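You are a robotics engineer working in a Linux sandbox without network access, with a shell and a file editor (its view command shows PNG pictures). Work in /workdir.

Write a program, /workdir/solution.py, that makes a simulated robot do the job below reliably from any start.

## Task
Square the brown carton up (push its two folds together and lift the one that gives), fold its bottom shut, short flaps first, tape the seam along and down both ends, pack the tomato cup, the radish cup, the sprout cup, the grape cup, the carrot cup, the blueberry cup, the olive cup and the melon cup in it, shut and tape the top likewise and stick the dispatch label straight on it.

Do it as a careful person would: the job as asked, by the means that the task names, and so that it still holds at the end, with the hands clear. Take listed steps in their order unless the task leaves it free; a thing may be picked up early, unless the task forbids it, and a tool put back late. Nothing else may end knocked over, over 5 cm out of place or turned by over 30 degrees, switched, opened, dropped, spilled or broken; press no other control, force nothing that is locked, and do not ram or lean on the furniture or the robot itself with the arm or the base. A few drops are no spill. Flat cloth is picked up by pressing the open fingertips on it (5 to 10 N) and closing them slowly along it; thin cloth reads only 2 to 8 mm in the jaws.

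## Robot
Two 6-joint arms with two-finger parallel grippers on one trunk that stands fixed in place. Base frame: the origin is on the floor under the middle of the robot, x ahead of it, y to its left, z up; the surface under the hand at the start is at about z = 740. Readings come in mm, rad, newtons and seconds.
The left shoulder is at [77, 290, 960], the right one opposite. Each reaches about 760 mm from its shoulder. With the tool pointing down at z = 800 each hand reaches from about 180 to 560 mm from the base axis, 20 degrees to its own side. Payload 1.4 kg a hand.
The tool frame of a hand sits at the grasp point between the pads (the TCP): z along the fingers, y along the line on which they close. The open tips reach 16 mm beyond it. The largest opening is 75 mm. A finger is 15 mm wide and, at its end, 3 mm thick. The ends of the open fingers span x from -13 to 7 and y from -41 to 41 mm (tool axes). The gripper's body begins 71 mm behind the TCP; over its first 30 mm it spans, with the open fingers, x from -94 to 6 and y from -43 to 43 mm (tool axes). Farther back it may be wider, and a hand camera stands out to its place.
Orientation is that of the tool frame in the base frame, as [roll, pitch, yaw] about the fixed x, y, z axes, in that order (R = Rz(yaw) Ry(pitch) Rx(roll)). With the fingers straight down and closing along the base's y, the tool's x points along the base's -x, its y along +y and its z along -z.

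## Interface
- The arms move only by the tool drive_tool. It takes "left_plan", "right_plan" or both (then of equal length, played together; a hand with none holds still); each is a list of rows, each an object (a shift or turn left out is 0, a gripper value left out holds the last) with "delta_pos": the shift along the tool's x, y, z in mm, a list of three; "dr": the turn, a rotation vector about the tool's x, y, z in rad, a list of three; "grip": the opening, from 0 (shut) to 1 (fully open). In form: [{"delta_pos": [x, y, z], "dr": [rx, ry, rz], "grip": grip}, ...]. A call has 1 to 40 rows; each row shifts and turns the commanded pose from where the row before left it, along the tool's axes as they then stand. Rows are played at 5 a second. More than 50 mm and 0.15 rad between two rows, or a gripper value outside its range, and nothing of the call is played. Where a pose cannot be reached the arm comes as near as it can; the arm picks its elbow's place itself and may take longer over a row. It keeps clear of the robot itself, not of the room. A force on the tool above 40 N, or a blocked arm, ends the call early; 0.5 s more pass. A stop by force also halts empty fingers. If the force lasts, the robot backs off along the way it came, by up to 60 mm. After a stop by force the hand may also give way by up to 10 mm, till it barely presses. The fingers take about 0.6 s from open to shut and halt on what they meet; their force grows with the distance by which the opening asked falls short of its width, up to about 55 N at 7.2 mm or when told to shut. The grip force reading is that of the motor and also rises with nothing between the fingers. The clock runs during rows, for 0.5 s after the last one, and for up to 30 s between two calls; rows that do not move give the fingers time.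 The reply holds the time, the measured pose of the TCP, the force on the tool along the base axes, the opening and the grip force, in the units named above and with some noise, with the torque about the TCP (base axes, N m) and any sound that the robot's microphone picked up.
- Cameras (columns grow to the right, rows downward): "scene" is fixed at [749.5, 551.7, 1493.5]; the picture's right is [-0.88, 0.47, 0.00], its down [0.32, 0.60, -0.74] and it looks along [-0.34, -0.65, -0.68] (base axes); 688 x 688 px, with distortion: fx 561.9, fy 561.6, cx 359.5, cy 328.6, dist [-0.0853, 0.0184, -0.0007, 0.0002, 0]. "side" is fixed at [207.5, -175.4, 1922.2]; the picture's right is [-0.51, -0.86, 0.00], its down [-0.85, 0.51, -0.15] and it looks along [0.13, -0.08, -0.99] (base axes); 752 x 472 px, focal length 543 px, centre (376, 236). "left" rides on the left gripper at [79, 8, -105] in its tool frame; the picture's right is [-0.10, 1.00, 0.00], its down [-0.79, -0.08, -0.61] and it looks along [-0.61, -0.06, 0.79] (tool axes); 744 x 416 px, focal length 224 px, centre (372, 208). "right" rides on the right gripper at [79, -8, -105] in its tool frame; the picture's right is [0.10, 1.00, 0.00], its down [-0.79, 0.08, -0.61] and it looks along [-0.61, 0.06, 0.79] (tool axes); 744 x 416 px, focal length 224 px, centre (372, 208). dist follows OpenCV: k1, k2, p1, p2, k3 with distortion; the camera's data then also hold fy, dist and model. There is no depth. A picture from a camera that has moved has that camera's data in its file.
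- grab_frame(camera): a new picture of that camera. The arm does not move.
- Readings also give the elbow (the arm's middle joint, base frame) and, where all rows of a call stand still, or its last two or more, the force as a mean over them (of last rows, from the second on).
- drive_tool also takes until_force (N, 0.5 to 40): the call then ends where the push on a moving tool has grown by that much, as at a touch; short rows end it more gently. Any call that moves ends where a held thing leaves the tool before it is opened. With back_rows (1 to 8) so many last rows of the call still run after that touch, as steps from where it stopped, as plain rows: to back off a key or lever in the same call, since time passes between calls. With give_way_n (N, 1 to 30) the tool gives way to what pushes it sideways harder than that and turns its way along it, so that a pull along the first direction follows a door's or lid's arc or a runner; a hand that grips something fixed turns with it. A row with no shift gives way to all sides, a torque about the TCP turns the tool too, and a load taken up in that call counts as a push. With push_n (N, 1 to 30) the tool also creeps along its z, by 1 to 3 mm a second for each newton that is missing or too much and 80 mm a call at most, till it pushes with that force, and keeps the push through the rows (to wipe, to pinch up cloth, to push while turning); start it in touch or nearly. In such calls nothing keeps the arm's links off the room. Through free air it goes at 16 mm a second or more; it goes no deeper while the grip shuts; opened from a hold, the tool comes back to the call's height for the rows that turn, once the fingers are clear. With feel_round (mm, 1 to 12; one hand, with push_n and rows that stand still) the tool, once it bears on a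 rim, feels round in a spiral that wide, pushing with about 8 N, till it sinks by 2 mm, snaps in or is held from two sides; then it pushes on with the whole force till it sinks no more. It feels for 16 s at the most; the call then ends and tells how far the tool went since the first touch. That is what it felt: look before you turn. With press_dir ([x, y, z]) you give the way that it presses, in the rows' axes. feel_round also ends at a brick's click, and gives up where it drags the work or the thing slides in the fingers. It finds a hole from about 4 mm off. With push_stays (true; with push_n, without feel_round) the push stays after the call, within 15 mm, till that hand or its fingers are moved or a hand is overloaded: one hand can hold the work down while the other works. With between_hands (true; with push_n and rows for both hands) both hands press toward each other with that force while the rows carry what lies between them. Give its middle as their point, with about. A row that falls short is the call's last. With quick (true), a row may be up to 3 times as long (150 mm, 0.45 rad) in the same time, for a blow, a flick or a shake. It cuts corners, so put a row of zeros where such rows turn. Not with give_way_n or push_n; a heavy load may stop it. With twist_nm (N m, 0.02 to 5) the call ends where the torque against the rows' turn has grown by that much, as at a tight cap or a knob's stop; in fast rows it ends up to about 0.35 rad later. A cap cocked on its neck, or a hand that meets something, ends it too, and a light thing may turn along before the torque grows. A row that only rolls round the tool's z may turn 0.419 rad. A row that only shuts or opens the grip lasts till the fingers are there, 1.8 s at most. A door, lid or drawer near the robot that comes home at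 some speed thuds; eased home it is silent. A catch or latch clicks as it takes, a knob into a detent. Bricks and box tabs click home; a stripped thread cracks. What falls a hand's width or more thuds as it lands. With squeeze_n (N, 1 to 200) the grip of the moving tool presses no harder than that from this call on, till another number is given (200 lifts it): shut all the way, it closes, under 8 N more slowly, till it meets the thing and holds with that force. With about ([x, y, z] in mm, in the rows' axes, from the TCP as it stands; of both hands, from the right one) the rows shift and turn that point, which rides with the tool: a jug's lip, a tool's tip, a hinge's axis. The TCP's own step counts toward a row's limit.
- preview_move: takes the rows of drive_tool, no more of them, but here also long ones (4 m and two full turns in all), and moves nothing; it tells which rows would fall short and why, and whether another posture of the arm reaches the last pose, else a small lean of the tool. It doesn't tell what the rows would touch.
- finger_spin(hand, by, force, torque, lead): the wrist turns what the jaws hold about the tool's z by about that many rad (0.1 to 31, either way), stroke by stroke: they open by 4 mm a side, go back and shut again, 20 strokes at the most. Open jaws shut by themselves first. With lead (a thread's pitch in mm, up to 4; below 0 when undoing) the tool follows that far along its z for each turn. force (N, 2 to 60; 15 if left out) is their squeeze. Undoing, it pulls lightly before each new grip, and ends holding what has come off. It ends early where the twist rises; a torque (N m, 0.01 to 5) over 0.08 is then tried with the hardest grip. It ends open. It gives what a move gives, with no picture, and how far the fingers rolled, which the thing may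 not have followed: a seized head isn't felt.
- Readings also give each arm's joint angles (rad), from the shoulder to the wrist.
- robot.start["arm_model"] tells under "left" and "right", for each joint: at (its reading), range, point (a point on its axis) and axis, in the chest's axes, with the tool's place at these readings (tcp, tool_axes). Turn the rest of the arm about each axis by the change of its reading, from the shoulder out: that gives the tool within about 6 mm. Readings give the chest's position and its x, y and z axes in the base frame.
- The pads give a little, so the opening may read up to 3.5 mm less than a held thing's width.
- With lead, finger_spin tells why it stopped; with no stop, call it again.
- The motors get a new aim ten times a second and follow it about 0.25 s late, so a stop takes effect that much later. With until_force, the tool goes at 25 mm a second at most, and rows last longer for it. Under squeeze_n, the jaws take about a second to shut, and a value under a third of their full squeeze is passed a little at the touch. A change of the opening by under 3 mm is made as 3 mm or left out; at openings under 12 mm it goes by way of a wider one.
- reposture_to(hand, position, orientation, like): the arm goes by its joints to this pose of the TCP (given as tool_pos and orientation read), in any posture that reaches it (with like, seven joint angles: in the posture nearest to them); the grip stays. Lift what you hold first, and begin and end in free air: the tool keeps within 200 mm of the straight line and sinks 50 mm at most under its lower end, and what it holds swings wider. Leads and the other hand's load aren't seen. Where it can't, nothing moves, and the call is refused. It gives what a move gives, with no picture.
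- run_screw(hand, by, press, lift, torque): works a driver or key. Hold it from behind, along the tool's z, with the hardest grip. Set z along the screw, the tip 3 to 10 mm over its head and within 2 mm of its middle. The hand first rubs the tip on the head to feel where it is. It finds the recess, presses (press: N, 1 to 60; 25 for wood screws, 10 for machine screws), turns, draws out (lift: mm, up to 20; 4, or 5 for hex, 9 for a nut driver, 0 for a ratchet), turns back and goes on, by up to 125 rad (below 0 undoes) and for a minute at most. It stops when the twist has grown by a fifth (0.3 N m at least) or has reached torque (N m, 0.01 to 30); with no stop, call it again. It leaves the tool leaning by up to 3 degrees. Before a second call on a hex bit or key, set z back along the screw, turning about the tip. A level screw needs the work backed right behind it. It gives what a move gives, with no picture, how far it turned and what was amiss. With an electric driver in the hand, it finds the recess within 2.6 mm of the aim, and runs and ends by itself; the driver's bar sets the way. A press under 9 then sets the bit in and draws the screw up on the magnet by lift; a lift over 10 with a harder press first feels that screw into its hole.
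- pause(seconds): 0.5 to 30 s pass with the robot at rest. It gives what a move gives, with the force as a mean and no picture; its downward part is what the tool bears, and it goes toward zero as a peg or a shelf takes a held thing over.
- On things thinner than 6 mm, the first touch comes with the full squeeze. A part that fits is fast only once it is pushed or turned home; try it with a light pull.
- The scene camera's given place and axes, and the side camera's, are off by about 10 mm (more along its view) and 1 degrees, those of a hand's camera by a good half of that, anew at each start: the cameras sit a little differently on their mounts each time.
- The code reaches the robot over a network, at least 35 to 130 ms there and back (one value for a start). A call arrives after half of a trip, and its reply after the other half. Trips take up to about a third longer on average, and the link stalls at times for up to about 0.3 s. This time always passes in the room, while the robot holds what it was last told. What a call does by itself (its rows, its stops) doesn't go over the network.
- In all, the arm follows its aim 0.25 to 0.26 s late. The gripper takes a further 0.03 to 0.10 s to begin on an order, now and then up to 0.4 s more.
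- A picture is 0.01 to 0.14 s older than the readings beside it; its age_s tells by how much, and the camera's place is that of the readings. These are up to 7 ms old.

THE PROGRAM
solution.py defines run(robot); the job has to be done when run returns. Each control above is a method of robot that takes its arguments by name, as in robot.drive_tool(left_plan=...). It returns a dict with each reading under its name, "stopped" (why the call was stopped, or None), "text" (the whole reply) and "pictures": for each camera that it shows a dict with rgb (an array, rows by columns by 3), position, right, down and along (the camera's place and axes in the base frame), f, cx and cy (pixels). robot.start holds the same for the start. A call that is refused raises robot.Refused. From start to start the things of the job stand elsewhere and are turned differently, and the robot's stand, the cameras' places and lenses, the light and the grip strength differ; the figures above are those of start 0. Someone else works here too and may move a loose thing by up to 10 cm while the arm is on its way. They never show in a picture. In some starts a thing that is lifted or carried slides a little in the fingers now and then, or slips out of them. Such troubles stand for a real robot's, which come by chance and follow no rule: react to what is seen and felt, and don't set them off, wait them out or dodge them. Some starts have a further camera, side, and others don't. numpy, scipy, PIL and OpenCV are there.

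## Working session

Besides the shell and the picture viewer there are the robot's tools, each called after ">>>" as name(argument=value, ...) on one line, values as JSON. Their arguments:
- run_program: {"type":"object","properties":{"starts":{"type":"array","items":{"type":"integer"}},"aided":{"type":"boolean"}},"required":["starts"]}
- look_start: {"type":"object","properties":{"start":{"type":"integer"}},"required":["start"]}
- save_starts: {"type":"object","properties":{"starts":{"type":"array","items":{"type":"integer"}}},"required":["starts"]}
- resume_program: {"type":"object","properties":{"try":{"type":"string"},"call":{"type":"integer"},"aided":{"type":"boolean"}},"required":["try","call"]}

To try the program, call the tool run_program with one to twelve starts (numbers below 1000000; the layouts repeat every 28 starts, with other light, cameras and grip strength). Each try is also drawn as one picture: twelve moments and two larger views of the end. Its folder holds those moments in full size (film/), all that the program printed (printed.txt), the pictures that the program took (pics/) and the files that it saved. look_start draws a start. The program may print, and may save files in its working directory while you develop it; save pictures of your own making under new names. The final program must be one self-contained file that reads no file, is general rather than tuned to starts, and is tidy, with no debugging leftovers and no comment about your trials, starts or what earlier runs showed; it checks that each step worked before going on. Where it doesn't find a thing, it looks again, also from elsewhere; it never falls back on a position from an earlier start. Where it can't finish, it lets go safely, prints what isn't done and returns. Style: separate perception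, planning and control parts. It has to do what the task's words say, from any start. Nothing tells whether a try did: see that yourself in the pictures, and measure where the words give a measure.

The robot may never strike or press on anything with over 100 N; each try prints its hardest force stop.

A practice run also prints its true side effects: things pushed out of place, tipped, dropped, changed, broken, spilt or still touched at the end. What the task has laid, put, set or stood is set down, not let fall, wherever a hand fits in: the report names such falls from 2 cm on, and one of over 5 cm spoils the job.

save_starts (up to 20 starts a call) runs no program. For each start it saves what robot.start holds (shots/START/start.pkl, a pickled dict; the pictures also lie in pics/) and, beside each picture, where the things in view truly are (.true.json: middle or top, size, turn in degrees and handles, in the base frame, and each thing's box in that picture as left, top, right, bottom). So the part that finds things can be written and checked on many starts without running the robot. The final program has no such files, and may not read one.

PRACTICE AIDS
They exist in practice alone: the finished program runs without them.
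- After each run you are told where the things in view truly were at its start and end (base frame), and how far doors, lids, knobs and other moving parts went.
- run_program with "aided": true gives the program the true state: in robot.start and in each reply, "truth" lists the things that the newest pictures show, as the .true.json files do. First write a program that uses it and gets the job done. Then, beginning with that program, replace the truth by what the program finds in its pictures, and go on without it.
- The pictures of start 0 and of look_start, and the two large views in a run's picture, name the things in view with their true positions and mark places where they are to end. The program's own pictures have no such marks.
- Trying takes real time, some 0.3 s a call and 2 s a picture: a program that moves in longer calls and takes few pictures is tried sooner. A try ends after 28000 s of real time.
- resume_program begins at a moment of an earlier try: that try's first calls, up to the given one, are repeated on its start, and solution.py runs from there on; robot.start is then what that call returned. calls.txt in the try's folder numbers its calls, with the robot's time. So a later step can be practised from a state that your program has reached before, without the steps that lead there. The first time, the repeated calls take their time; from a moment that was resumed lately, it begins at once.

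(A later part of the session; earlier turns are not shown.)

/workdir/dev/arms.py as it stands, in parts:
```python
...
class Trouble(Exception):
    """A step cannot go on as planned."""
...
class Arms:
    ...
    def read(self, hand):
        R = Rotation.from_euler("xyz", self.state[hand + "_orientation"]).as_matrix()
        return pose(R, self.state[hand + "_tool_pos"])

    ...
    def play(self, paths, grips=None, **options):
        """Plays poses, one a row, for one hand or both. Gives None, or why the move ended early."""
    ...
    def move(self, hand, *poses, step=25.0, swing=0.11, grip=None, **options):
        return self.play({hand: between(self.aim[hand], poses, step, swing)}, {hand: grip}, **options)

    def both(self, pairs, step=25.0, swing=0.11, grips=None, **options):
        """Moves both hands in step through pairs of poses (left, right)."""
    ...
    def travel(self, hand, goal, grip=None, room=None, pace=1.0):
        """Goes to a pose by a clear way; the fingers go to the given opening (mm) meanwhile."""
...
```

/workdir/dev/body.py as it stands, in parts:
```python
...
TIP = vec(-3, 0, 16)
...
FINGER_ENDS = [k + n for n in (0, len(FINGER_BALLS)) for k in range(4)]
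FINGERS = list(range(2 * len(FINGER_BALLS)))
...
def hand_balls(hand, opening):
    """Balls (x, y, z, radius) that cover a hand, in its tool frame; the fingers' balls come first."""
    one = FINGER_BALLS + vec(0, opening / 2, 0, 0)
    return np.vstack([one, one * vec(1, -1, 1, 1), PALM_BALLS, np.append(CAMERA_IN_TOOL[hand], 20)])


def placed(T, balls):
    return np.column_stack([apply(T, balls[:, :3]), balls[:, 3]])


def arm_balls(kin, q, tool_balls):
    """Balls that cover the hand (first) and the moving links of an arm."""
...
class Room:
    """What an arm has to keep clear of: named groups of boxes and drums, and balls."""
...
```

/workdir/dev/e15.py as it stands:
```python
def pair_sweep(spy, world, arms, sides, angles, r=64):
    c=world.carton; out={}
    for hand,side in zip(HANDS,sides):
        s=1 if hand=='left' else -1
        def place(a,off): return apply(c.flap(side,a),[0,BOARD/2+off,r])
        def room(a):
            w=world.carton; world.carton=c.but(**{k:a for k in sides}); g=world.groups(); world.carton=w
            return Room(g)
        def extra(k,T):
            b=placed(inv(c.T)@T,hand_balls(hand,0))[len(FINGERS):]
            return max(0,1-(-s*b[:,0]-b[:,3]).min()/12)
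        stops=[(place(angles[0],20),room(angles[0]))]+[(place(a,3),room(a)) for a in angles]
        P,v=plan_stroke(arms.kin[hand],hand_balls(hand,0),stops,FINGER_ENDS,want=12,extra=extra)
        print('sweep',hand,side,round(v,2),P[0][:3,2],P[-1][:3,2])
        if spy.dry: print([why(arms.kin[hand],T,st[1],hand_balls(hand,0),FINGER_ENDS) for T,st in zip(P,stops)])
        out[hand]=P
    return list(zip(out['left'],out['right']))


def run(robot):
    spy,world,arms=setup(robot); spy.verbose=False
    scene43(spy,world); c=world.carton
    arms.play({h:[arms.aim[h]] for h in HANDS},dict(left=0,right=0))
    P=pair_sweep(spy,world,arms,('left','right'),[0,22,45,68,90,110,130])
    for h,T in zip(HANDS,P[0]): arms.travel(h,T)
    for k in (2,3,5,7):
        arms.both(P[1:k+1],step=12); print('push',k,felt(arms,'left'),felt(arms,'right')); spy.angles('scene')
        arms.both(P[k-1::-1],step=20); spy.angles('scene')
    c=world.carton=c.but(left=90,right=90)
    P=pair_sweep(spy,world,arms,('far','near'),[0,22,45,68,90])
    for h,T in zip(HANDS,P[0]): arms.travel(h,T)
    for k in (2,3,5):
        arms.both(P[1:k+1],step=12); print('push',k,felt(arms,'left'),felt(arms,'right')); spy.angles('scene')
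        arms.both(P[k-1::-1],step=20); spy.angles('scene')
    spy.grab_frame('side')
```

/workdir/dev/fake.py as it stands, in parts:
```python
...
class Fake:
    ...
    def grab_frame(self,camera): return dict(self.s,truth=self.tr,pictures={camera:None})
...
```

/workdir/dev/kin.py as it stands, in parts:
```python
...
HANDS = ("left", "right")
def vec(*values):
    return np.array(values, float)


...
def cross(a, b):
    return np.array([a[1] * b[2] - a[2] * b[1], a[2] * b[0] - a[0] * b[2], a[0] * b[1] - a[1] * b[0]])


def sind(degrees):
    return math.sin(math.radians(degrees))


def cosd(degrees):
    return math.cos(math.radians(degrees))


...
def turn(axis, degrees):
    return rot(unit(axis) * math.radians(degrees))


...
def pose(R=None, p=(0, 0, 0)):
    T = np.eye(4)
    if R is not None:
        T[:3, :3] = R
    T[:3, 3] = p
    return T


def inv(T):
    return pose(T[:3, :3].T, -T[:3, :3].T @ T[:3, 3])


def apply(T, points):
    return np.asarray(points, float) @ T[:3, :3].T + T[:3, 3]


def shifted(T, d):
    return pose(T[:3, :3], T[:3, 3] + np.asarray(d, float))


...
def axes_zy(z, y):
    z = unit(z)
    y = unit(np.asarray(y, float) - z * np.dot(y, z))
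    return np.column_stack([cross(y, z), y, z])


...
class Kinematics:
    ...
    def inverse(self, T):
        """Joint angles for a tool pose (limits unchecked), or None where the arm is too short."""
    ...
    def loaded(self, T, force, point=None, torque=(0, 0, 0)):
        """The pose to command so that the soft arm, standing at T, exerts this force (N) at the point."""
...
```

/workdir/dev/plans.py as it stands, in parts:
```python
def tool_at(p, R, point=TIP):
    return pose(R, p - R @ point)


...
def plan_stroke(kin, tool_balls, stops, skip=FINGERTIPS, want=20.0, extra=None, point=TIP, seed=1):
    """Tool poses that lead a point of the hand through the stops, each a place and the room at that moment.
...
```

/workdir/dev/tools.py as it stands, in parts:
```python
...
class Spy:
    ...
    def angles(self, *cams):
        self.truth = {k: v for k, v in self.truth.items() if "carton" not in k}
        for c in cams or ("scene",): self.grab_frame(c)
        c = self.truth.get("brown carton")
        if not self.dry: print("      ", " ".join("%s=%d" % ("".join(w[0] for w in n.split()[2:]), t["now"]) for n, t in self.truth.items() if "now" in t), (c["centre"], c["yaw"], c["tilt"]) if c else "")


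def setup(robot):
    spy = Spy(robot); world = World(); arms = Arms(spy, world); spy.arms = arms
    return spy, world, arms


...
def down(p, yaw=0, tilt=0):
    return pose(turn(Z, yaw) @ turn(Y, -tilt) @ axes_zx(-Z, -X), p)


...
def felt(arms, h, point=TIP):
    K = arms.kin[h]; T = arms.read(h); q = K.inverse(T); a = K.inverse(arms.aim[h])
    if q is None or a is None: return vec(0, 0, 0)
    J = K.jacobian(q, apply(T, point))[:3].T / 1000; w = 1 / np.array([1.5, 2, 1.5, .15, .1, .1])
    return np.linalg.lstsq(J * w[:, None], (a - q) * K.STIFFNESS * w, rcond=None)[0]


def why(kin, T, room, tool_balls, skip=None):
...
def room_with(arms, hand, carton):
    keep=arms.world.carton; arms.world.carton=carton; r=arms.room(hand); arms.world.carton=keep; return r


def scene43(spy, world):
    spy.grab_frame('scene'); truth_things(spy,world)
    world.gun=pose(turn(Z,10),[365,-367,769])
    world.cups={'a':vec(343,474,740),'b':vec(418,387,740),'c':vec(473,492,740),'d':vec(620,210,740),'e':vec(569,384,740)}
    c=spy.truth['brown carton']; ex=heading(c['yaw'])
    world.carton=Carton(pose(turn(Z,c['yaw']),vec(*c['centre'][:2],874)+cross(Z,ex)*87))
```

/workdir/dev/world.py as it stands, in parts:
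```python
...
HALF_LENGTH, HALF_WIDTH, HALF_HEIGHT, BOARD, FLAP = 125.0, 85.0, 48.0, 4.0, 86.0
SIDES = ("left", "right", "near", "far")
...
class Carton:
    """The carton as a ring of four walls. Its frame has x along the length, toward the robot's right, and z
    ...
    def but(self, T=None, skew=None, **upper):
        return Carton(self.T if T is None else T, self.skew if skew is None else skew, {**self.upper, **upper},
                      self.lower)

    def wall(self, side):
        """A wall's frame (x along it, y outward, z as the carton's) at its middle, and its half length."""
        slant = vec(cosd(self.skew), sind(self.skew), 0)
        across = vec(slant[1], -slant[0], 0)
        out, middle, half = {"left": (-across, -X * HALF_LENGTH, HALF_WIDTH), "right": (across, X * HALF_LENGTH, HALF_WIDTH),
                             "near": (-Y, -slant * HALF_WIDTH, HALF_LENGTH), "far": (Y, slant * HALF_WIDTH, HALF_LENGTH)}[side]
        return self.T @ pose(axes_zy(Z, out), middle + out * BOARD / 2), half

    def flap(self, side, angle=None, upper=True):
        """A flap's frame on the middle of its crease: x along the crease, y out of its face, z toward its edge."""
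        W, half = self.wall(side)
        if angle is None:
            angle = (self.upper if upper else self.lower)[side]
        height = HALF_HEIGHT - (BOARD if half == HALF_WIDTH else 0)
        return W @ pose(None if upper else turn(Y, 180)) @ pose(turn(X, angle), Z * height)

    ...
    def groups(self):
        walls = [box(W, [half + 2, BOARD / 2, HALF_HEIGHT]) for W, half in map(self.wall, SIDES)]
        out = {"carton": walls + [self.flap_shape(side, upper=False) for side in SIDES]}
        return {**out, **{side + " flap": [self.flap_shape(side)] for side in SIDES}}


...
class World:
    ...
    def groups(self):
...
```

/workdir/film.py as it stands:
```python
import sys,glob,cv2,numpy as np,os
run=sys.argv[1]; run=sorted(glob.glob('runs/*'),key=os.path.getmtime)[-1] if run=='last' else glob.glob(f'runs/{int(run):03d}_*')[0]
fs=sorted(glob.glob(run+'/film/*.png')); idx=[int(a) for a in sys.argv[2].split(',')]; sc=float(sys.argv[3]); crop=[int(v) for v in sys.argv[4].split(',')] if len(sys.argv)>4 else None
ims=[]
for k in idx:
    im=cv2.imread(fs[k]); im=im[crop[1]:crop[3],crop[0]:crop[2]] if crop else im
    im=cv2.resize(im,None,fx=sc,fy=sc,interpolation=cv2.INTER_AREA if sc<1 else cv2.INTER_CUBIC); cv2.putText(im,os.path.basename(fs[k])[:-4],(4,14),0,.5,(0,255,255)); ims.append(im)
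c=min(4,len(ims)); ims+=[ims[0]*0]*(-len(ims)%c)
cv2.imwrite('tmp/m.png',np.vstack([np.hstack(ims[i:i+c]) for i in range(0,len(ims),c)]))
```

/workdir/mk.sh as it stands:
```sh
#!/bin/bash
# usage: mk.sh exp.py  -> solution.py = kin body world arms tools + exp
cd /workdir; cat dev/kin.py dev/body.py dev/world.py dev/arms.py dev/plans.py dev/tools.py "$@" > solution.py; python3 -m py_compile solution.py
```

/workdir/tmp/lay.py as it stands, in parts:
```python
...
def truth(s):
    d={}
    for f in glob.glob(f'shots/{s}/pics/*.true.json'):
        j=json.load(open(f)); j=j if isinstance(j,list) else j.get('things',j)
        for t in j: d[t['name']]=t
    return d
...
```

```bash
cd /workdir; python3 - <<'E'
import numpy as np
for l in open('runs/044_start11/log.txt'):
    d=eval(l)
    if d['n']>0: s=d['s']; print(d['n'],s['t'],s['right_tool_pos'],np.round(np.array(d['aim']['right'])[:3,3]),s['stopped'],s['right_opening'])
E
ls runs/044_start11/film; python3 film.py 44 8,9,10,11 0.5 100,0,600,500
```

```text
2 124.2 [444.2, -4.2, 1025.5] [ 447.   -4. 1024.] None 2.5
3 128.5 [444.3, -4.7, 1025.7] [ 447.   -4. 1024.] None 2.5
4 130.4 [414.1, -138.6, 1013.8] [ 393. -132.  995.] None 2.3
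5 131.4 [419.1, -138.4, 1019.8] [ 393. -132.  995.] stopped in row 1 (right hand): the force on the tool passed its limit at 50 N (the readings are from after the stop); the commanded pose is now the measured one 2.3
00_88s.png
01_93s.png
02_93s.png
03_103s.png
04_108s.png
05_108s.png
06_115s.png
07_115s.png
08_119s.png
09_128s.png
10_128s.png
11_131s.png
```

View /workdir/tmp/m.png

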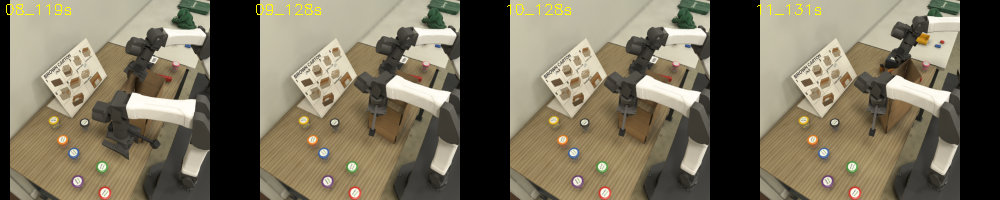

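```bash
cd /workdir; sed -i "s/    arms.play({h:\[arms.aim\[h\]\] for h in HANDS},dict(left=0,right=0))/    arms.move('right',shifted(arms.aim['right'],vec(-25,-20,25))); arms.play({h:[arms.aim[h]] for h in HANDS},dict(left=0,right=0))/" dev/e15.py; ./mk.sh dev/e15.py && python3 dev/fake.py 43 98 | grep -v push | head -3|cut -c1-150
```

```text
sweep left left 0.0 [ 0.2 -0.4 -0.9] [ 0.2 -0.4 -0.9]
['j3 0.45 left flap/b16 26', 'j3 0.46 left flap/b15 16', 'j3 0.49 left flap/b15 23', 'j3 0.55 left flap/b15 32', 'j3 0.63 left flap/b15 37', 'j3 0.72 
sweep right right 0.0 [ 0.1  0.4 -0.9] [ 0.1  0.4 -0.9]
```

>>> resume_program(try="043_start11", call=98, aided=true)

```text
start 11: the program crashed; ended at 133 s after 6 calls; force stops 0; side effects: none; picture: runs/045_start11/film.png
truly, at the start (base frame, mm): brown carton middle [435.0, 65.0, 742.0], turned -90.0 degrees; tomato cup middle [408.0, 251.0, 770.0], turned 72.0 degrees; brown carton inside top [393.0, 65.0, 828.0], turned -90.0 degrees; radish cup middle [323.0, -532.0, 770.0], turned 174.0 degrees; sprout cup middle [404.0, 373.0, 770.0], turned 97.0 degrees; grape cup middle [504.0, 273.0, 770.0], turned 157.0 degrees; carrot cup middle [660.0, 352.0, 770.0], turned 110.0 degrees; blueberry cup middle [569.0, 384.0, 770.0], turned 164.0 degrees; olive cup middle [620.0, 210.0, 770.0], turned -94.0 degrees; melon cup middle [778.0, 278.0, 770.0], turned -145.0 degrees; dispatch label middle [510.0, -475.0, 815.0], turned -90.0 degrees; brown carton back bottom flap middle [344.0, -105.0, 752.0], turned to 0.0 degrees (shut 90.0, open 0.0); brown carton front bottom flap middle [344.0, 65.0, 742.0], turned to 0.0 degrees (shut 90.0, open 0.0); brown carton left bottom flap middle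 [348.0, 105.0, 749.0], turned to 0.0 degrees (shut 90.0, open 0.0); brown carton back wall middle [435.0, -105.0, 752.0], turned to 178.0 degrees (shut 90.0, open 0.0); brown carton left wall middle [435.0, 105.0, 749.0], turned to 2.0 degrees (shut 90.0, open 0.0)
truly, at the end (base frame, mm): brown carton middle [285.0, 35.0, 874.0], turned -91.0 degrees; tomato cup middle [346.0, 475.0, 770.0], turned 82.0 degrees; brown carton inside top [372.0, 33.0, 916.0], turned -91.0 degrees; radish cup middle [323.0, -532.0, 770.0], turned 174.0 degrees; sprout cup middle [414.0, 380.0, 770.0], turned 100.0 degrees; grape cup middle [475.0, 489.0, 770.0], turned 155.0 degrees; carrot cup middle [660.0, 352.0, 770.0], turned 110.0 degrees; blueberry cup middle [569.0, 384.0, 770.0], turned 164.0 degrees; olive cup middle [620.0, 210.0, 770.0], turned -94.0 degrees; melon cup middle [778.0, 278.0, 770.0], turned -145.0 degrees; dispatch label middle [510.0, -475.0, 815.0], turned -90.0 degrees; brown carton right bottom flap middle [368.0, -105.0, 961.0], turned to 1.2 degrees (shut 90.0, open 0.0); brown carton left bottom flap middle [374.0, 148.0, 961.0], turned to -0.0 degrees (shut 90.0, open 0.0); brown carton right wall middle [368.0, -106.0, 874.0], turned to 81.9 degrees (shut 90.0, open 0.0); brown carton left wall middle [374.0, 148.0, 874.0], turned to 81.9 degrees (shut 90.0, open 0.0); brown carton back bottom flap middle [456.0, 7.0, 965.0], turned to 0.6 degrees (shut 90.0, open 0.0)
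truly, parts that move: brown carton back bottom flap turns from 90 (shut) to 0 (open) degrees: 0 at the start, 0 to 1.5 on the way, 0.6 at the end; brown carton front bottom flap turns from 90 (shut) to 0 (open) degrees: 0 at the start, 0 to 0.5 on the way, 0.5 at the end; brown carton left bottom flap turns from 90 (shut) to 0 (open) degrees: 0 at the start, 0 to 0 on the way, -0 at the end; brown carton back wall turns from 90 (shut) to 0 (open) degrees: 178 at the start, 99 to 178 on the way, 99 at the end; brown carton left wall turns from 90 (shut) to 0 (open) degrees: 2 at the start, 2 to 81.9 on the way, 81.9 at the end; brown carton right bottom flap turns from 90 (shut) to 0 (open) degrees: -0 at the start, -0 to 4.8 on the way, 1.2 at the end; brown carton right wall turns from 90 (shut) to 0 (open) degrees: 81 at the start, 81 to 81.9 on the way, 81.9 at the end
sweep left left 0.0 [ 0.2 -0.5 -0.9] [ 0.2 -0.4 -0.9]
sweep right right 0.0 [ 0.1  0.4 -0.9] [ 0.1  0.4 -0.9]
Traceback (most recent call last):
  File "solution.py", line 927, in run
    for h,T in zip(HANDS,P[0]): arms.travel(h,T)
                                ~~~~~~~~~~~^^^^^
  File "solution.py", line 620, in travel
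    raise Trouble("no clear way for the %s arm" % hand)
<run_path>.Trouble: no clear way for the right arm
```

```bash
cd /workdir; python3 - <<'E'
s=open('dev/e15.py').read()
s=s.replace("    scene43(spy,world); c=world.carton\n    arms.move('right',shifted(arms.aim['right'],vec(-25,-20,25))); ","    arms.move('right',arms.aim['right']@pose(None,-Z*35)); scene43(spy,world); c=world.carton; c.skew=98\n    c.T=shifted(c.T,Y*-12); ")
s=s.replace("place(angles[0],20)","place(angles[0],28)")
open('dev/e15.py','w').write(s)
E
grep -n "class Carton" -A3 dev/world.py | head -3; python3 - <<'E'
import sys; sys.path.insert(0,'/workdir')
exec(''.join(open('/workdir/dev/'+f).read() for f in ('kin.py','body.py','world.py')))
for sk in (81,99):
    c=Carton(pose(turn(Z,-89),[392,13,874]),sk); print(sk,[c.wall(s)[0][:3,3].round() for s in SIDES])
E
```

```text
14:class Carton:
15-    """The carton as a ring of four walls. Its frame has x along the length, toward the robot's right, and z
16-    through the opening that is being worked on. Flap angles run from 0 (straight on) to 90 (shut)."""
81 [array([390., 140., 874.]), array([ 394., -114.,  874.]), array([306.,  25., 874.]), array([478.,   1., 874.])]
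99 [array([389., 140., 874.]), array([ 395., -114.,  874.]), array([306.,  -2., 874.]), array([478.,  28., 874.])]
```

```bash
cd /workdir; python3 - <<'E'
s=open('dev/e15.py').read()
s=s.replace("; c.skew=98\n    c.T=shifted(c.T,Y*-12); ","\n    ")
open('dev/e15.py','w').write(s)
s=open('dev/tools.py').read()
s=s.replace("    world.carton=Carton(pose(turn(Z,c['yaw']),vec(*c['centre'][:2],874)+cross(Z,ex)*87))","""    k=[t['now'] if 'back' not in n else 180-t['now'] for n,t in spy.truth.items() if n.endswith(' wall') and 'now' in t]; k=k[0] if k else 90
    world.carton=Carton(pose(turn(Z,c['yaw']),vec(*c['centre'][:2],874)+cross(Z,ex)*(2+85*sind(k))+ex*85*cosd(k)),k)""")
open('dev/tools.py','w').write(s)
E
./mk.sh dev/e15.py && python3 dev/fake.py 43 98 | grep -v push | cut -c1-200
```

```text
sweep left left 0.0 [ 0.2 -0.4 -0.9] [ 0.2 -0.4 -0.9]
['j3 0.42 left flap/b16 29', 'j3 0.45 left flap/b15 14', 'j3 0.48 left flap/b15 21', 'j3 0.54 left flap/b15 30', 'j3 0.63 near flap/b23 31', 'j3 0.72 near flap/b23 19', 'j3 0.81 near flap/b23 18', 'j3
sweep right right 0.0 [ 0.1  0.4 -0.9] [ 0.1  0.4 -0.9]
['j3 0.44 right flap/b5 30', 'j3 0.45 right flap/b4 16', 'j3 0.47 right flap/b4 24', 'j3 0.52 right flap/b4 33', 'j3 0.59 right flap/b4 37', 'j3 0.68 right flap/b15 35', 'j3 0.77 far flap/b25 24', 'j3
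sweep left far 1.22 [ 0.4 -0.6 -0.7] [ 0.2 -0.7 -0.7]
['j3 0.87 far flap/b4 2', 'j3 0.90 far flap/b4 -2', 'j3 0.93 far flap/b4 -3', 'j3 0.99 far flap/b4 5', 'j4 1.02 far flap/b4 14', 'j4 0.98 far flap/b4 19']
sweep right near 0.0 [ 0.7  0.7 -0.2] [ 0.5  0.7 -0.5]
['j2 0.38 robot/b33 29', 'j2 0.47 near flap/b16 13', 'j2 0.56 near flap/b16 20', 'j2 0.64 near flap/b15 20', 'j2 0.69 near flap/b15 17', 'j2 0.72 near flap/b15 12']
```

>>> resume_program(try="043_start11", call=98, aided=true)

```text
start 11: the program ran to its end; ended at 176 s after 36 calls; force stops 2, the hardest at 53 N; side effects: none; picture: runs/046_start11/film.png
truly, at the start (base frame, mm): brown carton middle [435.0, 65.0, 742.0], turned -90.0 degrees; tomato cup middle [408.0, 251.0, 770.0], turned 72.0 degrees; brown carton inside top [393.0, 65.0, 828.0], turned -90.0 degrees; radish cup middle [323.0, -532.0, 770.0], turned 174.0 degrees; sprout cup middle [404.0, 373.0, 770.0], turned 97.0 degrees; grape cup middle [504.0, 273.0, 770.0], turned 157.0 degrees; carrot cup middle [660.0, 352.0, 770.0], turned 110.0 degrees; blueberry cup middle [569.0, 384.0, 770.0], turned 164.0 degrees; olive cup middle [620.0, 210.0, 770.0], turned -94.0 degrees; melon cup middle [778.0, 278.0, 770.0], turned -145.0 degrees; dispatch label middle [510.0, -475.0, 815.0], turned -90.0 degrees; brown carton back bottom flap middle [344.0, -105.0, 752.0], turned to 0.0 degrees (shut 90.0, open 0.0); brown carton front bottom flap middle [344.0, 65.0, 742.0], turned to 0.0 degrees (shut 90.0, open 0.0); brown carton left bottom flap middle [348.0, 105.0, 749.0], turned to 0.0 degrees (shut 90.0, open 0.0); brown carton back wall middle [435.0, -105.0, 752.0], turned to 178.0 degrees (shut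 90.0, open 0.0); brown carton left wall middle [435.0, 105.0, 749.0], turned to 2.0 degrees (shut 90.0, open 0.0)
truly, at the end (base frame, mm): brown carton middle [399.0, 29.0, 874.0], turned -81.0 degrees; tomato cup middle [346.0, 475.0, 770.0], turned 82.0 degrees; brown carton inside top [485.0, 42.0, 916.0], turned -81.0 degrees; radish cup middle [323.0, -532.0, 770.0], turned 174.0 degrees; sprout cup middle [414.0, 380.0, 770.0], turned 100.0 degrees; grape cup middle [475.0, 489.0, 770.0], turned 155.0 degrees; carrot cup middle [660.0, 352.0, 770.0], turned 110.0 degrees; blueberry cup middle [569.0, 384.0, 770.0], turned 164.0 degrees; olive cup middle [620.0, 210.0, 770.0], turned -94.0 degrees; melon cup middle [778.0, 278.0, 770.0], turned -145.0 degrees; dispatch label middle [510.0, -475.0, 815.0], turned -90.0 degrees; brown carton right bottom flap middle [506.0, -65.0, 947.0], turned to 47.4 degrees (shut 90.0, open 0.0); brown carton back bottom flap middle [581.0, 29.0, 964.0], turned to -11.2 degrees (shut 90.0, open 0.0); brown carton front bottom flap middle [398.0, 28.0, 965.0], turned to -1.3 degrees (shut 90.0, open 0.0); brown carton left bottom flap middle [466.0, 139.0, 959.0], turned to 19.9 degrees (shut 90.0, open 0.0); brown carton back wall middle [573.0, 28.0, 874.0], turned to 99.7 degrees (shut 90.0, open 0.0)
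truly, parts that move: brown carton back bottom flap turns from 90 (shut) to 0 (open) degrees: 0 at the start, -11.4 to 1.5 on the way, -11.2 at the end; brown carton front bottom flap turns from 90 (shut) to 0 (open) degrees: 0 at the start, -7.1 to 0.5 on the way, -1.3 at the end; brown carton left bottom flap turns from 90 (shut) to 0 (open) degrees: 0 at the start, 0 to 41.2 on the way, 19.9 at the end; brown carton back wall turns from 90 (shut) to 0 (open) degrees: 178 at the start, 91.7 to 178 on the way, 99.7 at the end; brown carton left wall turns from 90 (shut) to 0 (open) degrees: 2 at the start, 2 to 83.7 on the way, 83.7 at the end; brown carton right bottom flap turns from 90 (shut) to 0 (open) degrees: -0 at the start, -0 to 87.4 on the way, 47.4 at the end; brown carton right wall turns from 90 (shut) to 0 (open) degrees: 81 at the start, 76.6 to 91 on the way, 80.3 at the end; brown carton front top flap turns from 90 (shut) to 0 (open) degrees: -4.1 at the start, -4.1 to -4.1 on the way, -4.1 at the end
sweep left left 0.0 [ 0.2 -0.4 -0.9] [ 0.1 -0.4 -0.9]
sweep right right 0.0 [ 0.1  0.4 -0.9] [ 0.1  0.4 -0.9]
push 2 [ 0.2 -1.5 -1.9] [ 1.9  3.1 -8.5]
       lbf=13 rbf=12 lw=81 rw=81 fbf=0 ([307.0, 25.0, 874.0], -89.0, 90)
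       lbf=1 rbf=1 lw=81 rw=81 fbf=0 ([307.0, 25.0, 874.0], -89.0, 90)
push 3 [-0.9 -4.7 -1.7] [ 1.5  5.3 -7.5]
       lbf=21 rbf=22 lw=77 rw=77 fbf=-2 ([316.0, 22.0, 874.0], -85.0, 90)
       lbf=7 rbf=7 lw=77 rw=77 fbf=-1 ([316.0, 21.0, 874.0], -84.0, 90)
push 5 [ -0.7 -14.1 -14.4] [  4.3  13.9 -23. ]
       lbf=35 rbf=35 lw=76 rw=76 fbf=-7 ([316.0, 20.0, 874.0], -83.0, 90)
       lbf=14 rbf=15 lw=77 rw=77 fbf=-1 ([315.0, 12.0, 874.0], -79.0, 90)
 18 150.8 run:930          L[403 136 932] e[23 39 38] a16 F[-1  3 11] o0.0 R[420 -76 949] e[22 -6 55] a8 F[-6 -5 17] o0.0 stopped in row 19 (right hand): the force on the tool passed its limit
push 7 [0. 0. 0.] [0. 0. 0.]
       rbf=68 lbf=40 lw=80 rw=80 fbf=-5 ([343.0, 8.0, 873.0], -78.0, 91)
 20 152.1 run:931          L[407 140 932] e[ 16 -39 -64] a18 F[2 4 6] o0.0 R[422 -78 947] e[ 35  74 -48] a9 F[-2 -3 18] o0.0 stopped in row 4 (right hand): the force on the tool passed its limit 
       rbf=72 lbf=41 lw=83 rw=83 fbf=-2 ([346.0, 1.0, 873.0], -78.0, 91)
sweep left far 1.22 [ 0.4 -0.6 -0.7] [ 0.2 -0.7 -0.7]
sweep right near 0.0 [ 0.7  0.7 -0.2] [ 0.5  0.7 -0.5]
push 2 [0.9 6.3 2.6] [-1.8 -6.   2.6]
       fbf=-1 rbf=47 bbf=-11 lbf=20 bw=91 ([368.0, 30.0, 874.0], -94.0, 90)
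       bbf=-11 fbf=-1 rbf=47 bw=91 lbf=20 ([368.0, 30.0, 874.0], -94.0, 90)
push 3 [0.9 8.3 4.3] [-2.9 -7.   3.7]
       fbf=-1 rbf=47 bbf=-11 lbf=20 bw=91 ([368.0, 30.0, 874.0], -94.0, 90)
       bbf=-11 fbf=-1 rbf=47 bw=91 lbf=20 ([368.0, 30.0, 874.0], -94.0, 90)
push 5 [-1.4  8.2  1.6] [-5.1 -8.8  3.8]
       fbf=-1 rbf=47 lbf=20 ftf=-4 rw=80 ([401.0, 29.0, 874.0], -81.0, 90)
       rbf=47 bbf=-11 fbf=-1 lbf=19 bw=99 ([399.0, 29.0, 874.0], -81.0, 90)
```

```bash
cd /workdir
cat > dev/e15.py <<'E'


def plan_fold(spy, world, arms, hands, sides, angles, r=66, along=(0,0), grips=(0,0)):
    c=world.carton; out={}; other=None
    for hand,side,al,w in zip(hands,sides,along,grips):
        balls=hand_balls(hand,w); kin=arms.kin[hand]
        def place(a,off): return apply(c.flap(side,a),[al,BOARD/2+off,r])
        def room(k,a):
            keep=world.carton; world.carton=c.but(**{s:a for s in sides}); g=world.groups(); world.carton=keep
            return Room(g,None if other is None else other[k])
        seq=[angles[0]]+list(angles)
        def extra(k,T):
            n=-c.flap(side,seq[k])[:3,1]
            off=math.degrees(math.acos(min(1,T[:3,2]@n)))
            v=max(0,off-30)/60 if side!='far' and k>0 else 0
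            if other is None:
                b=placed(inv(c.T)@T,balls)[len(FINGERS):]; s=1 if hand=='left' else -1
                v+=0.5*max(0,1-(-s*b[:,0]-b[:,3]).min()/12)
            return v
        stops=[(place(a,3 if k else 26),room(k,a)) for k,a in enumerate(seq)]
        P,v=plan_stroke(kin,balls,stops,FINGERS if side=='far' else FINGER_ENDS,want=14,extra=extra)
        print('fold',hand,side,round(v,2),P[0][:3,2],P[-1][:3,2],P[0][:3,0])
        if spy.dry: print([why(kin,T,st[1],balls,FINGER_ENDS) for T,st in zip(P,stops)])
        out[hand]=(P,[-c.flap(side,a)[:3,1] for a in seq])
        other=[arm_balls(kin,kin.inverse(T),balls) for T in P]
    return out


def fold(spy, arms, plan, F0):
    F={h:F0 for h in HANDS}
    for h in plan: arms.travel(h,plan[h][0][0])
    n=len(plan['left'][0])
    for k in range(1,n):
        aim=lambda h,f: arms.kin[h].loaded(plan[h][0][k],plan[h][1][k]*f,apply(plan[h][0][k],TIP))
        arms.both([[aim(h,F[h]*(0.5 if k==1 else 1)) for h in HANDS]],step=8)
        s=''
        for h in HANDS:
            T,nv=plan[h][0][k],plan[h][1][k]; d=apply(T,TIP)-apply(arms.read(h),TIP)
            give=(apply(aim(h,1),TIP)-apply(T,TIP))@nv
            s+=' %s F%.1f lag %.0f %s give %.1f f%s'%(h[0],F[h],d@nv,np.round(d).astype(int),give,felt(arms,h))
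            if k>1: F[h]=float(np.clip(F[h]+0.6*(d@nv)/(give+0.4),1,14))
        print(k,s); spy.angles('scene')
    arms.both([[plan[h][0][k] for h in HANDS] for k in range(n-2,-1,-1)],step=20); spy.angles('scene')


def run(robot):
    spy,world,arms=setup(robot); spy.verbose=False
    arms.move('right',arms.aim['right']@pose(None,-Z*35)); scene43(spy,world); c=world.carton=world.carton.but(skew=88)
    arms.play({h:[arms.aim[h]] for h in HANDS},dict(left=0,right=0))
    plan=plan_fold(spy,world,arms,HANDS,('left','right'),[0,15,30,45,60,75,90,105,120,130],along=(-8,-8))
    fold(spy,arms,plan,3.5)
    scene43(spy,world); c=world.carton=world.carton.but(left=80,right=80)
    plan=plan_fold(spy,world,arms,HANDS,('far','near'),[0,15,30,45,60,75,90],r=62)
    fold(spy,arms,plan,5)
    spy.grab_frame('side')
E
./mk.sh dev/e15.py && python3 dev/fake.py 43 98 | grep -v lag | cut -c1-330; python3 - <<'E'
exec(''.join(open('/workdir/dev/'+f).read() for f in ('kin.py','body.py','world.py')))
c=Carton(np.eye(4)); print([c.flap(s)[:3,0].round() for s in SIDES])
E
```

```text
fold left left 0.45 [ 0.1 -0.6 -0.8] [ 0.  -0.3 -1. ] [ 0.2  0.8 -0.6]
['j3 0.48 left flap/b16 38', 'j3 0.51 left flap/b15 22', 'j3 0.51 left flap/b15 26', 'j3 0.52 left flap/b16 31', 'j3 0.54 left flap/b15 35', 'j3 0.56 near flap/b23 37', 'j3 0.58 near flap/b23 30', 'j3 0.61 near flap/b23 25', 'j3 0.63 near flap/b27 25', 'j3 0.66 left flap/b15 24', 'j3 0.65 left flap/b4 19']
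fold right right 0.47 [ 0.3  0.6 -0.8] [ 0.2  0.3 -0.9] [-0.4 -0.7 -0.7]
['j3 0.82 right flap/b5 36 arm 249', 'j3 0.81 right flap/b4 17 arm 195', 'j3 0.78 right flap/b4 21 arm 154', 'j3 0.77 right flap/b4 26 arm 114', 'j3 0.77 right flap/b4 31 arm 78', 'j3 0.77 right flap/b4 34 arm 49', 'j3 0.78 right flap/b4 35 arm 27', 'j3 0.79 far flap/b21 33 arm 14', 'j3 0.81 far flap/b25 25 arm 10', 'j3 0.82 far
fold left far 0.0 [ 0.2 -0.6 -0.8] [-0.1 -0.7 -0.7] [-1.  -0.2 -0.1]
['j2 0.49 far flap/b4 8', 'j3 0.57 far flap/b4 -6', 'j3 0.58 far flap/b4 -2', 'j3 0.60 far flap/b4 5', 'j3 0.63 far flap/b4 12', 'j3 0.65 far flap/b4 17', 'j3 0.67 far flap/b4 20', 'j3 0.68 left flap/b4 12']
fold right near 0.0 [ 0.9  0.2 -0.3] [ 0.4  0.2 -0.9] [-0.4  0.7 -0.6]
['j4 0.56 robot/b33 49 arm 134', 'j5 0.71 near flap/b16 26 arm 100', 'j5 0.76 near flap/b16 29 arm 79', 'j5 0.81 near flap/b16 33 arm 60', 'j5 0.87 near flap/b15 35 arm 43', 'j5 0.93 near flap/b15 35 arm 29', 'j3 0.91 near flap/b15 33 arm 21', 'j3 0.81 near flap/b15 31 arm 17']
[array([0., 1., 0.]), array([-0., -1.,  0.]), array([-1.,  0.,  0.]), array([1., 0., 0.])]
```

>>> resume_program(try="043_start11", call=98, aided=true)

```text
start 11: the program crashed; ended at 151 s after 28 calls; force stops 3, the hardest at 50 N; side effects: cup carton left bottom is still touched; cup carton back bottom is still touched; cup carton right bottom is still touched; cup carton front bottom is still touched; picture: runs/047_start11/film.png
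truly, at the start (base frame, mm): brown carton middle [435.0, 65.0, 742.0], turned -90.0 degrees; tomato cup middle [408.0, 251.0, 770.0], turned 72.0 degrees; brown carton inside top [393.0, 65.0, 828.0], turned -90.0 degrees; radish cup middle [323.0, -532.0, 770.0], turned 174.0 degrees; sprout cup middle [404.0, 373.0, 770.0], turned 97.0 degrees; grape cup middle [504.0, 273.0, 770.0], turned 157.0 degrees; carrot cup middle [660.0, 352.0, 770.0], turned 110.0 degrees; blueberry cup middle [569.0, 384.0, 770.0], turned 164.0 degrees; olive cup middle [620.0, 210.0, 770.0], turned -94.0 degrees; melon cup middle [778.0, 278.0, 770.0], turned -145.0 degrees; dispatch label middle [510.0, -475.0, 815.0], turned -90.0 degrees; brown carton back bottom flap middle [344.0, -105.0, 752.0], turned to 0.0 degrees (shut 90.0, open 0.0); brown carton front bottom flap middle [344.0, 65.0, 742.0], turned to 0.0 degrees (shut 90.0, open 0.0); brown carton left bottom flap middle [348.0, 105.0, 749.0], turned to 0.0 degrees (shut 90.0, open 0.0); brown carton back wall middle [435.0, -105.0, 752.0], turned to 178.0 degrees (shut 90.0, open 0.0); brown carton left wall middle [435.0, 105.0, 749.0], turned to 2.0 degrees (shut 90.0, open 0.0)
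truly, at the end (base frame, mm): brown carton middle [322.0, 51.0, 874.0], turned -30.0 degrees; tomato cup middle [346.0, 475.0, 770.0], turned 82.0 degrees; brown carton inside top [366.0, 126.0, 916.0], turned -30.0 degrees; radish cup middle [323.0, -532.0, 770.0], turned 174.0 degrees; sprout cup middle [414.0, 380.0, 770.0], turned 100.0 degrees; grape cup middle [475.0, 489.0, 770.0], turned 155.0 degrees; carrot cup middle [660.0, 352.0, 770.0], turned 110.0 degrees; blueberry cup middle [569.0, 384.0, 770.0], turned 164.0 degrees; olive cup middle [620.0, 210.0, 770.0], turned -94.0 degrees; melon cup middle [778.0, 278.0, 770.0], turned -145.0 degrees; dispatch label middle [510.0, -475.0, 815.0], turned -90.0 degrees; brown carton back bottom flap middle [475.0, -24.0, 965.0], turned to -3.7 degrees (shut 90.0, open 0.0); brown carton front bottom flap middle [321.0, 49.0, 965.0], turned to -3.1 degrees (shut 90.0, open 0.0); brown carton right bottom flap middle [506.0, -50.0, 961.0], turned to 3.9 degrees (shut 90.0, open 0.0); brown carton back wall middle [474.0, -27.0, 874.0], turned to 178.0 degrees (shut 90.0, open 0.0); brown carton left bottom flap middle [290.0, 75.0, 961.0], turned to 2.4 degrees (shut 90.0, open 0.0)
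truly, parts that move: brown carton back bottom flap turns from 90 (shut) to 0 (open) degrees: 0 at the start, -6.5 to 1.5 on the way, -3.7 at the end; brown carton front bottom flap turns from 90 (shut) to 0 (open) degrees: 0 at the start, -6.7 to 0.5 on the way, -3.1 at the end; brown carton left bottom flap turns from 90 (shut) to 0 (open) degrees: 0 at the start, 0 to 9.5 on the way, 2.4 at the end; brown carton back wall turns from 90 (shut) to 0 (open) degrees: 178 at the start, 99 to 178 on the way, 178 at the end; brown carton left wall turns from 90 (shut) to 0 (open) degrees: 2 at the start, 2 to 81 on the way, 16.5 at the end; brown carton right bottom flap turns from 90 (shut) to 0 (open) degrees: -0 at the start, -0 to 11.1 on the way, 3.9 at the end; brown carton right wall turns from 90 (shut) to 0 (open) degrees: 81 at the start, 44.9 to 81 on the way, 44.9 at the end
[ 0.5 -0.6 -1. ] r F5.5 lag 1 [ 4  1 -1] give 0.9 f[ 1.6  2.9 -6.8]
       lbf=4 rbf=4 fbf=-3 bbf=-2 lw=26 ([312.0, 45.0, 874.0], -49.0, 90)
6  l F2.5 lag 1 [ 3 -1 -1] give 0.7 f[ 1.1 -0.9 -4.8] r F6.0 lag 3 [ 2  3 -2] give 0.9 f[  1.8   2.9 -10.5]
       lbf=3 rbf=4 bbf=-3 fbf=-3 lw=16 ([316.0, 50.0, 874.0], -46.0, 90)
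7  l F3.2 lag 9 [ 6  1 -9] give 0.9 f[  3.3  -1.9 -17.5] r F7.4 lag 7 [-4  3 -7] give 1.3 f[  1.5   2.1 -15.3]
       bbf=-5 fbf=-4 rbf=5 lbf=2 bw=172 ([320.0, 57.0, 873.0], -45.0, 91)
8  l F7.3 lag 9 [ 8  2 -9] give 1.4 f[  3.9   0.4 -23.2] r F9.9 lag 12 [ -7   2 -13] give 1.9 f[  2.9   0.6 -24. ]
       bbf=-5 fbf=-6 rbf=5 bw=178 lbf=4 ([327.0, 64.0, 872.0], -44.0, 90)
 22 146.4 fold:936         L[370  78 934] e[  0 -34  39] a13 F[-5  8 12] o4.0 R[417 -50 942] e[37 46 53] a18 F[-3 -4 10] o0.0 stopped in row 3 (left hand): the force on the tool passed its limit a
9  l F10.2 lag 34 [ 12  13 -32] give 2.1 f[0. 0. 0.] r F13.0 lag 42 [-20 -14 -41] give 2.6 f[0. 0. 0.]
       bbf=-4 fbf=-4 rbf=4 bw=177 lbf=4 ([322.0, 57.0, 874.0], -38.0, 90)
 24 148.8 fold:936         L[368  74 933] e[  2 -57  47] a21 F[-3  6 13] o4.0 R[424 -44 943] e[46 64 62] a24 F[-5 -5 12] o0.0 stopped in row 8 (left hand): the force on the tool passed its limit a
10  l F14.0 lag 46 [ 14  23 -41] give 2.5 f[0. 0. 0.] r F14.0 lag 56 [-28 -25 -52] give 3.0 f[0. 0. 0.]
       bbf=-3 fbf=-3 rbf=3 bw=178 lbf=3 ([323.0, 54.0, 874.0], -33.0, 90)
 26 150.2 fold:944         L[368  74 933] e[ -13 -107  -62] a17 F[-3 10 14] o4.3 R[428 -42 942] e[ 33 111 -52] a8 F[-5 -6 13] o0.0 stopped in row 4 (left hand): the force on the tool passed its limit a
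       bbf=-3 fbf=-3 rbf=3 bw=178 lbf=2 ([322.0, 51.0, 874.0], -30.0, 90)
fold left far 2.84 [ 0.5 -0.5 -0.7] [ 0.7 -0.5 -0.6] [ 0.7  0.7 -0.1]
fold right near 1.09 [ 0.8  0.3 -0.5] [ 0.8  0.3 -0.5] [ 0.1 -0.9 -0.3]
Traceback (most recent call last):
  File "solution.py", line 955, in run
    fold(spy,arms,plan,5)
    ~~~~^^^^^^^^^^^^^^^^^
  File "solution.py", line 932, in fold
    for h in plan: arms.travel(h,plan[h][0][0])
                   ~~~~~~~~~~~^^^^^^^^^^^^^^^^^
  File "solution.py", line 599, in travel
    raise Trouble("something is in the %s arm's way" % hand)
<run_path>.Trouble: something is in the left arm's way
```

```bash
cd /workdir
cat > dev/e15.py <<'E'


def flap_press(c, side, angle, pitch, r=64, off=1.0, along=0.0, roll=1):
    """Both tips on a flap's outer face, the fingers pointing `pitch` degrees down."""
    W = c.wall(side)[0]
    z = -W[:3, 1] * cosd(pitch) - W[:3, 2] * sind(pitch)
    R = axes_zy(z, W[:3, 0] * roll)
    return tool_at(apply(c.flap(side, angle), [along, BOARD / 2 + off, r]), R)


def fold_short(spy, world, arms, last=125, F0=3.5, w=50):
    c=world.carton
    pitch=lambda a: min(84,15+0.72*a)
    roll=1 if flap_press(c,'left',0,15)[2,0]>0 else -1
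    P=lambda h,a,off=1: flap_press(c,h,a,pitch(a),off=off,roll=roll)
    if spy.dry:
        for h in HANDS: print([why(arms.kin[h],P(h,a),room_with(arms,h,c.but(left=a,right=a)),hand_balls(h,w),FINGER_ENDS)[:24] for a in (0,30,60,90,last)])
    for h in HANDS: arms.travel(h,P(h,0,30),grip=w)
    F={h:F0 for h in HANDS}
    nv=lambda h,a: -c.flap(h,a)[:3,1]
    aim=lambda h,a,f: arms.kin[h].loaded(P(h,a),nv(h,a)*f,apply(P(h,a),TIP))
    def go(al,ar,use=HANDS,adapt=True):
        A=dict(left=al,right=ar)
        arms.both([[aim(h,A[h],F[h] if h in use else 0) for h in HANDS]],step=8,swing=0.08); s=''
        for h in use:
            T,n=P(h,A[h]),nv(h,A[h]); d=apply(T,TIP)-apply(arms.read(h),TIP)
            give=(apply(aim(h,A[h],1),TIP)-apply(T,TIP))@n
            s+=' %s%d F%.1f lag %.0f %s f%s'%(h[0],A[h],F[h],d@n,np.round(d).astype(int),felt(arms,h))
            if adapt: F[h]=float(np.clip(F[h]+0.6*(d@n)/(give+0.4),2,9))
        if not spy.dry: print(s,end=''); 
        spy.angles('scene')
        k=[t['now'] for n,t in spy.truth.items() if n.endswith('t wall')]
        if k and abs(k[0]-90)>25: raise Trouble('collapse')
    go(0,0,adapt=False)
    for a in (15,30,45,60,72): go(a,a)
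    go(85,25,['left']); go(105,20,['left']); go(last,20,['left'])
    arms.move('left',*[P('left',a) for a in (90,60,20)]); spy.angles('scene')
    go(20,70,['right']); go(20,90,['right']); go(20,105,['right'])
    arms.move('right',*[P('right',a) for a in (90,60,20)]); spy.angles('scene')


def run(robot):
    spy,world,arms=setup(robot); spy.verbose=False
    arms.move('right',arms.aim['right']@pose(None,-Z*35)); scene43(spy,world); c=world.carton=world.carton.but(skew=90)
    fold_short(spy,world,arms)
    spy.grab_frame('side')
E
./mk.sh dev/e15.py && python3 dev/fake.py 43 98 | cut -c1-330
```

```text
['j4 0.24 left flap/b4 35 ', 'j5 0.37 left flap/b4 36 ', 'j5 0.18 far flap/b18 29 ', 'j5 0.04 far flap/b19 29 ', 'j5 0.03 carton/b6 -1 arm']
['j4 0.23 right flap/b4 35', 'j5 0.30 right flap/b4 36', 'j5 0.14 near flap/b18 29', 'j5 0.01 near flap/b18 29', 'j5 0.01 carton/b6 -1 arm']
 17 138.6 go:925           L[390  79 941] e[0 0 0] a0 F[0 0 0] o50.0 R[ 394 -101  989] e[0 0 0] a0 F[0 0 0] o50.0 !! left margin 0.06 q=[0.4, 0.32, 1.67, 1.06, 1.36, 2.0]
 19 139.7 go:925           L[390  80 918] e[0 0 0] a0 F[0 0 0] o50.0 R[ 394 -107  990] e[0 0 0] a0 F[0 0 0] o50.0 !! left margin 0.01 q=[0.46, 0.38, 1.64, 1.09, 1.49, 2.05]
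 21 140.8 go:925           L[389  90 897] e[0 0 0] a0 F[0 0 0] o50.0 R[ 394 -107  990] e[0 0 0] a0 F[0 0 0] o50.0 !! left margin 0.02 q=[0.44, 0.38, 1.71, 1.01, 1.5, 2.03]
 23 143.5 fold_short:938   L[390 134 990] e[0 0 0] a0 F[0 0 0] o50.0 !! left margin 0.03 q=[-0.0, 0.29, 1.95, 0.87, 0.51, 1.61]
 27 146.9 go:925           L[390 134 990] e[0 0 0] a0 F[0 0 0] o50.0 R[392 -52 935] e[0 0 0] a0 F[0 0 0] o50.0 !! right margin 0.01 q=[0.49, 0.4, 1.56, 1.11, 1.42, 2.05]
 29 148.0 go:925           L[390 134 990] e[0 0 0] a0 F[0 0 0] o50.0 R[392 -53 918] e[0 0 0] a0 F[0 0 0] o50.0 !! right margin -0.01 q=[0.51, 0.44, 1.55, 1.12, 1.49, 2.07]
 31 150.5 fold_short:940   R[ 394 -107  990] e[0 0 0] a0 F[0 0 0] o50.0 !! right margin 0.01 q=[0.08, 0.31, 1.93, 0.8, 0.52, 1.69]
```

```bash
cd /workdir; sed -i 's/pitch=lambda a: min(84,15+0.72\*a)/pitch=lambda a: min(84,17+0.55*a)/; s/roll=1 if flap_press(c,.left.,0,15)\[2,0\]>0 else -1/roll=-1 if flap_press(c,"left",0,15)[2,0]>0 else 1/; s/for a in (15,30,45,60,72): go(a,a)/for a in (15,30,45,60): go(a,a)/; s/go(85,25/go(80,20/' dev/e15.py; ./mk.sh dev/e15.py && python3 dev/fake.py 43 98 | cut -c1-250
```

```text
['j4 0.26 left flap/b16 33', 'j4 0.58 left flap/b15 36', 'j3 0.62 near flap/b18 29', 'j3 0.54 near flap/b19 29', 'j3 0.45 left flap/b15 26']
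['j4 0.27 right flap/b16 3', 'j4 0.59 right flap/b15 3', 'j3 0.63 near flap/b7 29 ', 'j3 0.52 near flap/b8 29 ', 'j3 0.41 right flap/b15 2']
```

>>> resume_program(try="043_start11", call=98, aided=true)

```text
start 11: the program crashed; ended at 131 s after 10 calls; force stops 0; side effects: cup carton left bottom is still touched; cup carton right bottom is still touched; picture: runs/048_start11/film.png
truly, at the start (base frame, mm): brown carton middle [435.0, 65.0, 742.0], turned -90.0 degrees; tomato cup middle [408.0, 251.0, 770.0], turned 72.0 degrees; brown carton inside top [393.0, 65.0, 828.0], turned -90.0 degrees; radish cup middle [323.0, -532.0, 770.0], turned 174.0 degrees; sprout cup middle [404.0, 373.0, 770.0], turned 97.0 degrees; grape cup middle [504.0, 273.0, 770.0], turned 157.0 degrees; carrot cup middle [660.0, 352.0, 770.0], turned 110.0 degrees; blueberry cup middle [569.0, 384.0, 770.0], turned 164.0 degrees; olive cup middle [620.0, 210.0, 770.0], turned -94.0 degrees; melon cup middle [778.0, 278.0, 770.0], turned -145.0 degrees; dispatch label middle [510.0, -475.0, 815.0], turned -90.0 degrees; brown carton back bottom flap middle [344.0, -105.0, 752.0], turned to 0.0 degrees (shut 90.0, open 0.0); brown carton front bottom flap middle [344.0, 65.0, 742.0], turned to 0.0 degrees (shut 90.0, open 0.0); brown carton left bottom flap middle [348.0, 105.0, 749.0], turned to 0.0 degrees (shut 90.0, open 0.0); brown carton back wall middle [435.0, -105.0, 752.0], turned to 178.0 degrees (shut 90.0, open 0.0); brown carton left wall middle [435.0, 105.0, 749.0], turned to 2.0 degrees (shut 90.0, open 0.0)
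truly, at the end (base frame, mm): brown carton middle [330.0, 13.0, 874.0], turned -52.0 degrees; tomato cup middle [346.0, 475.0, 770.0], turned 82.0 degrees; brown carton inside top [399.0, 66.0, 916.0], turned -52.0 degrees; radish cup middle [323.0, -532.0, 770.0], turned 174.0 degrees; sprout cup middle [414.0, 380.0, 770.0], turned 100.0 degrees; grape cup middle [475.0, 489.0, 770.0], turned 155.0 degrees; carrot cup middle [660.0, 352.0, 770.0], turned 110.0 degrees; blueberry cup middle [569.0, 384.0, 770.0], turned 164.0 degrees; olive cup middle [620.0, 210.0, 770.0], turned -94.0 degrees; melon cup middle [778.0, 278.0, 770.0], turned -145.0 degrees; dispatch label middle [510.0, -475.0, 815.0], turned -90.0 degrees; brown carton left bottom flap middle [340.0, 111.0, 961.0], turned to 4.1 degrees (shut 90.0, open 0.0); brown carton right bottom flap middle [494.0, -84.0, 961.0], turned to 4.1 degrees (shut 90.0, open 0.0); brown carton left wall middle [340.0, 114.0, 874.0], turned to 51.8 degrees (shut 90.0, open 0.0); brown carton front bottom flap middle [330.0, 13.0, 965.0], turned to -0.8 degrees (shut 90.0, open 0.0); brown carton right wall middle [494.0, -87.0, 874.0], turned to 51.8 degrees (shut 90.0, open 0.0)
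truly, parts that move: brown carton back bottom flap turns from 90 (shut) to 0 (open) degrees: 0 at the start, 0 to 1.5 on the way, 1.5 at the end; brown carton front bottom flap turns from 90 (shut) to 0 (open) degrees: 0 at the start, -0.8 to 0.5 on the way, -0.8 at the end; brown carton left bottom flap turns from 90 (shut) to 0 (open) degrees: 0 at the start, 0 to 5.5 on the way, 4.1 at the end; brown carton back wall turns from 90 (shut) to 0 (open) degrees: 178 at the start, 99 to 178 on the way, 99 at the end; brown carton left wall turns from 90 (shut) to 0 (open) degrees: 2 at the start, 2 to 81 on the way, 51.8 at the end; brown carton right bottom flap turns from 90 (shut) to 0 (open) degrees: -0 at the start, -0 to 5.1 on the way, 4.1 at the end; brown carton right wall turns from 90 (shut) to 0 (open) degrees: 81 at the start, 51.8 to 81 on the way, 51.8 at the end
 l0 F3.5 lag -2 [-1  2 -2] f[-0.8  0.7  1.2] r0 F3.5 lag -1 [ 2 -1 -5] f[ 1.9  7.9 -3.7]       lbf=2 rbf=2 rw=81 lw=81 fbf=0 ([316.0, 19.0, 874.0], -85.0, 90)
 l15 F3.5 lag -2 [0 2 0] f[-0.  -0.8 -0.6] r15 F3.5 lag 1 [ 2  0 -4] f[ 1.3  7.  -4.9]       lbf=5 rbf=5 lw=65 rw=65 fbf=0 ([332.0, 13.0, 874.0], -66.0, 90)
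 l30 F2.7 lag -1 [0 1 1] f[-0.1 -0.6 -0.6] r30 F3.7 lag 1 [ 2  0 -2] f[ 0.9  5.8 -5.2]       lbf=4 rbf=4 lw=51 fbf=0 rw=51 ([330.0, 13.0, 874.0], -52.0, 90)
Traceback (most recent call last):
  File "solution.py", line 946, in run
    fold_short(spy,world,arms)
    ~~~~~~~~~~^^^^^^^^^^^^^^^^
  File "solution.py", line 936, in fold_short
    for a in (15,30,45,60): go(a,a)
                            ~~^^^^^
  File "solution.py", line 934, in go
    if k and abs(k[0]-90)>25: raise Trouble('collapse')
                              ^^^^^^^^^^^^^^^^^^^^^^^^^
<run_path>.Trouble: collapse
```

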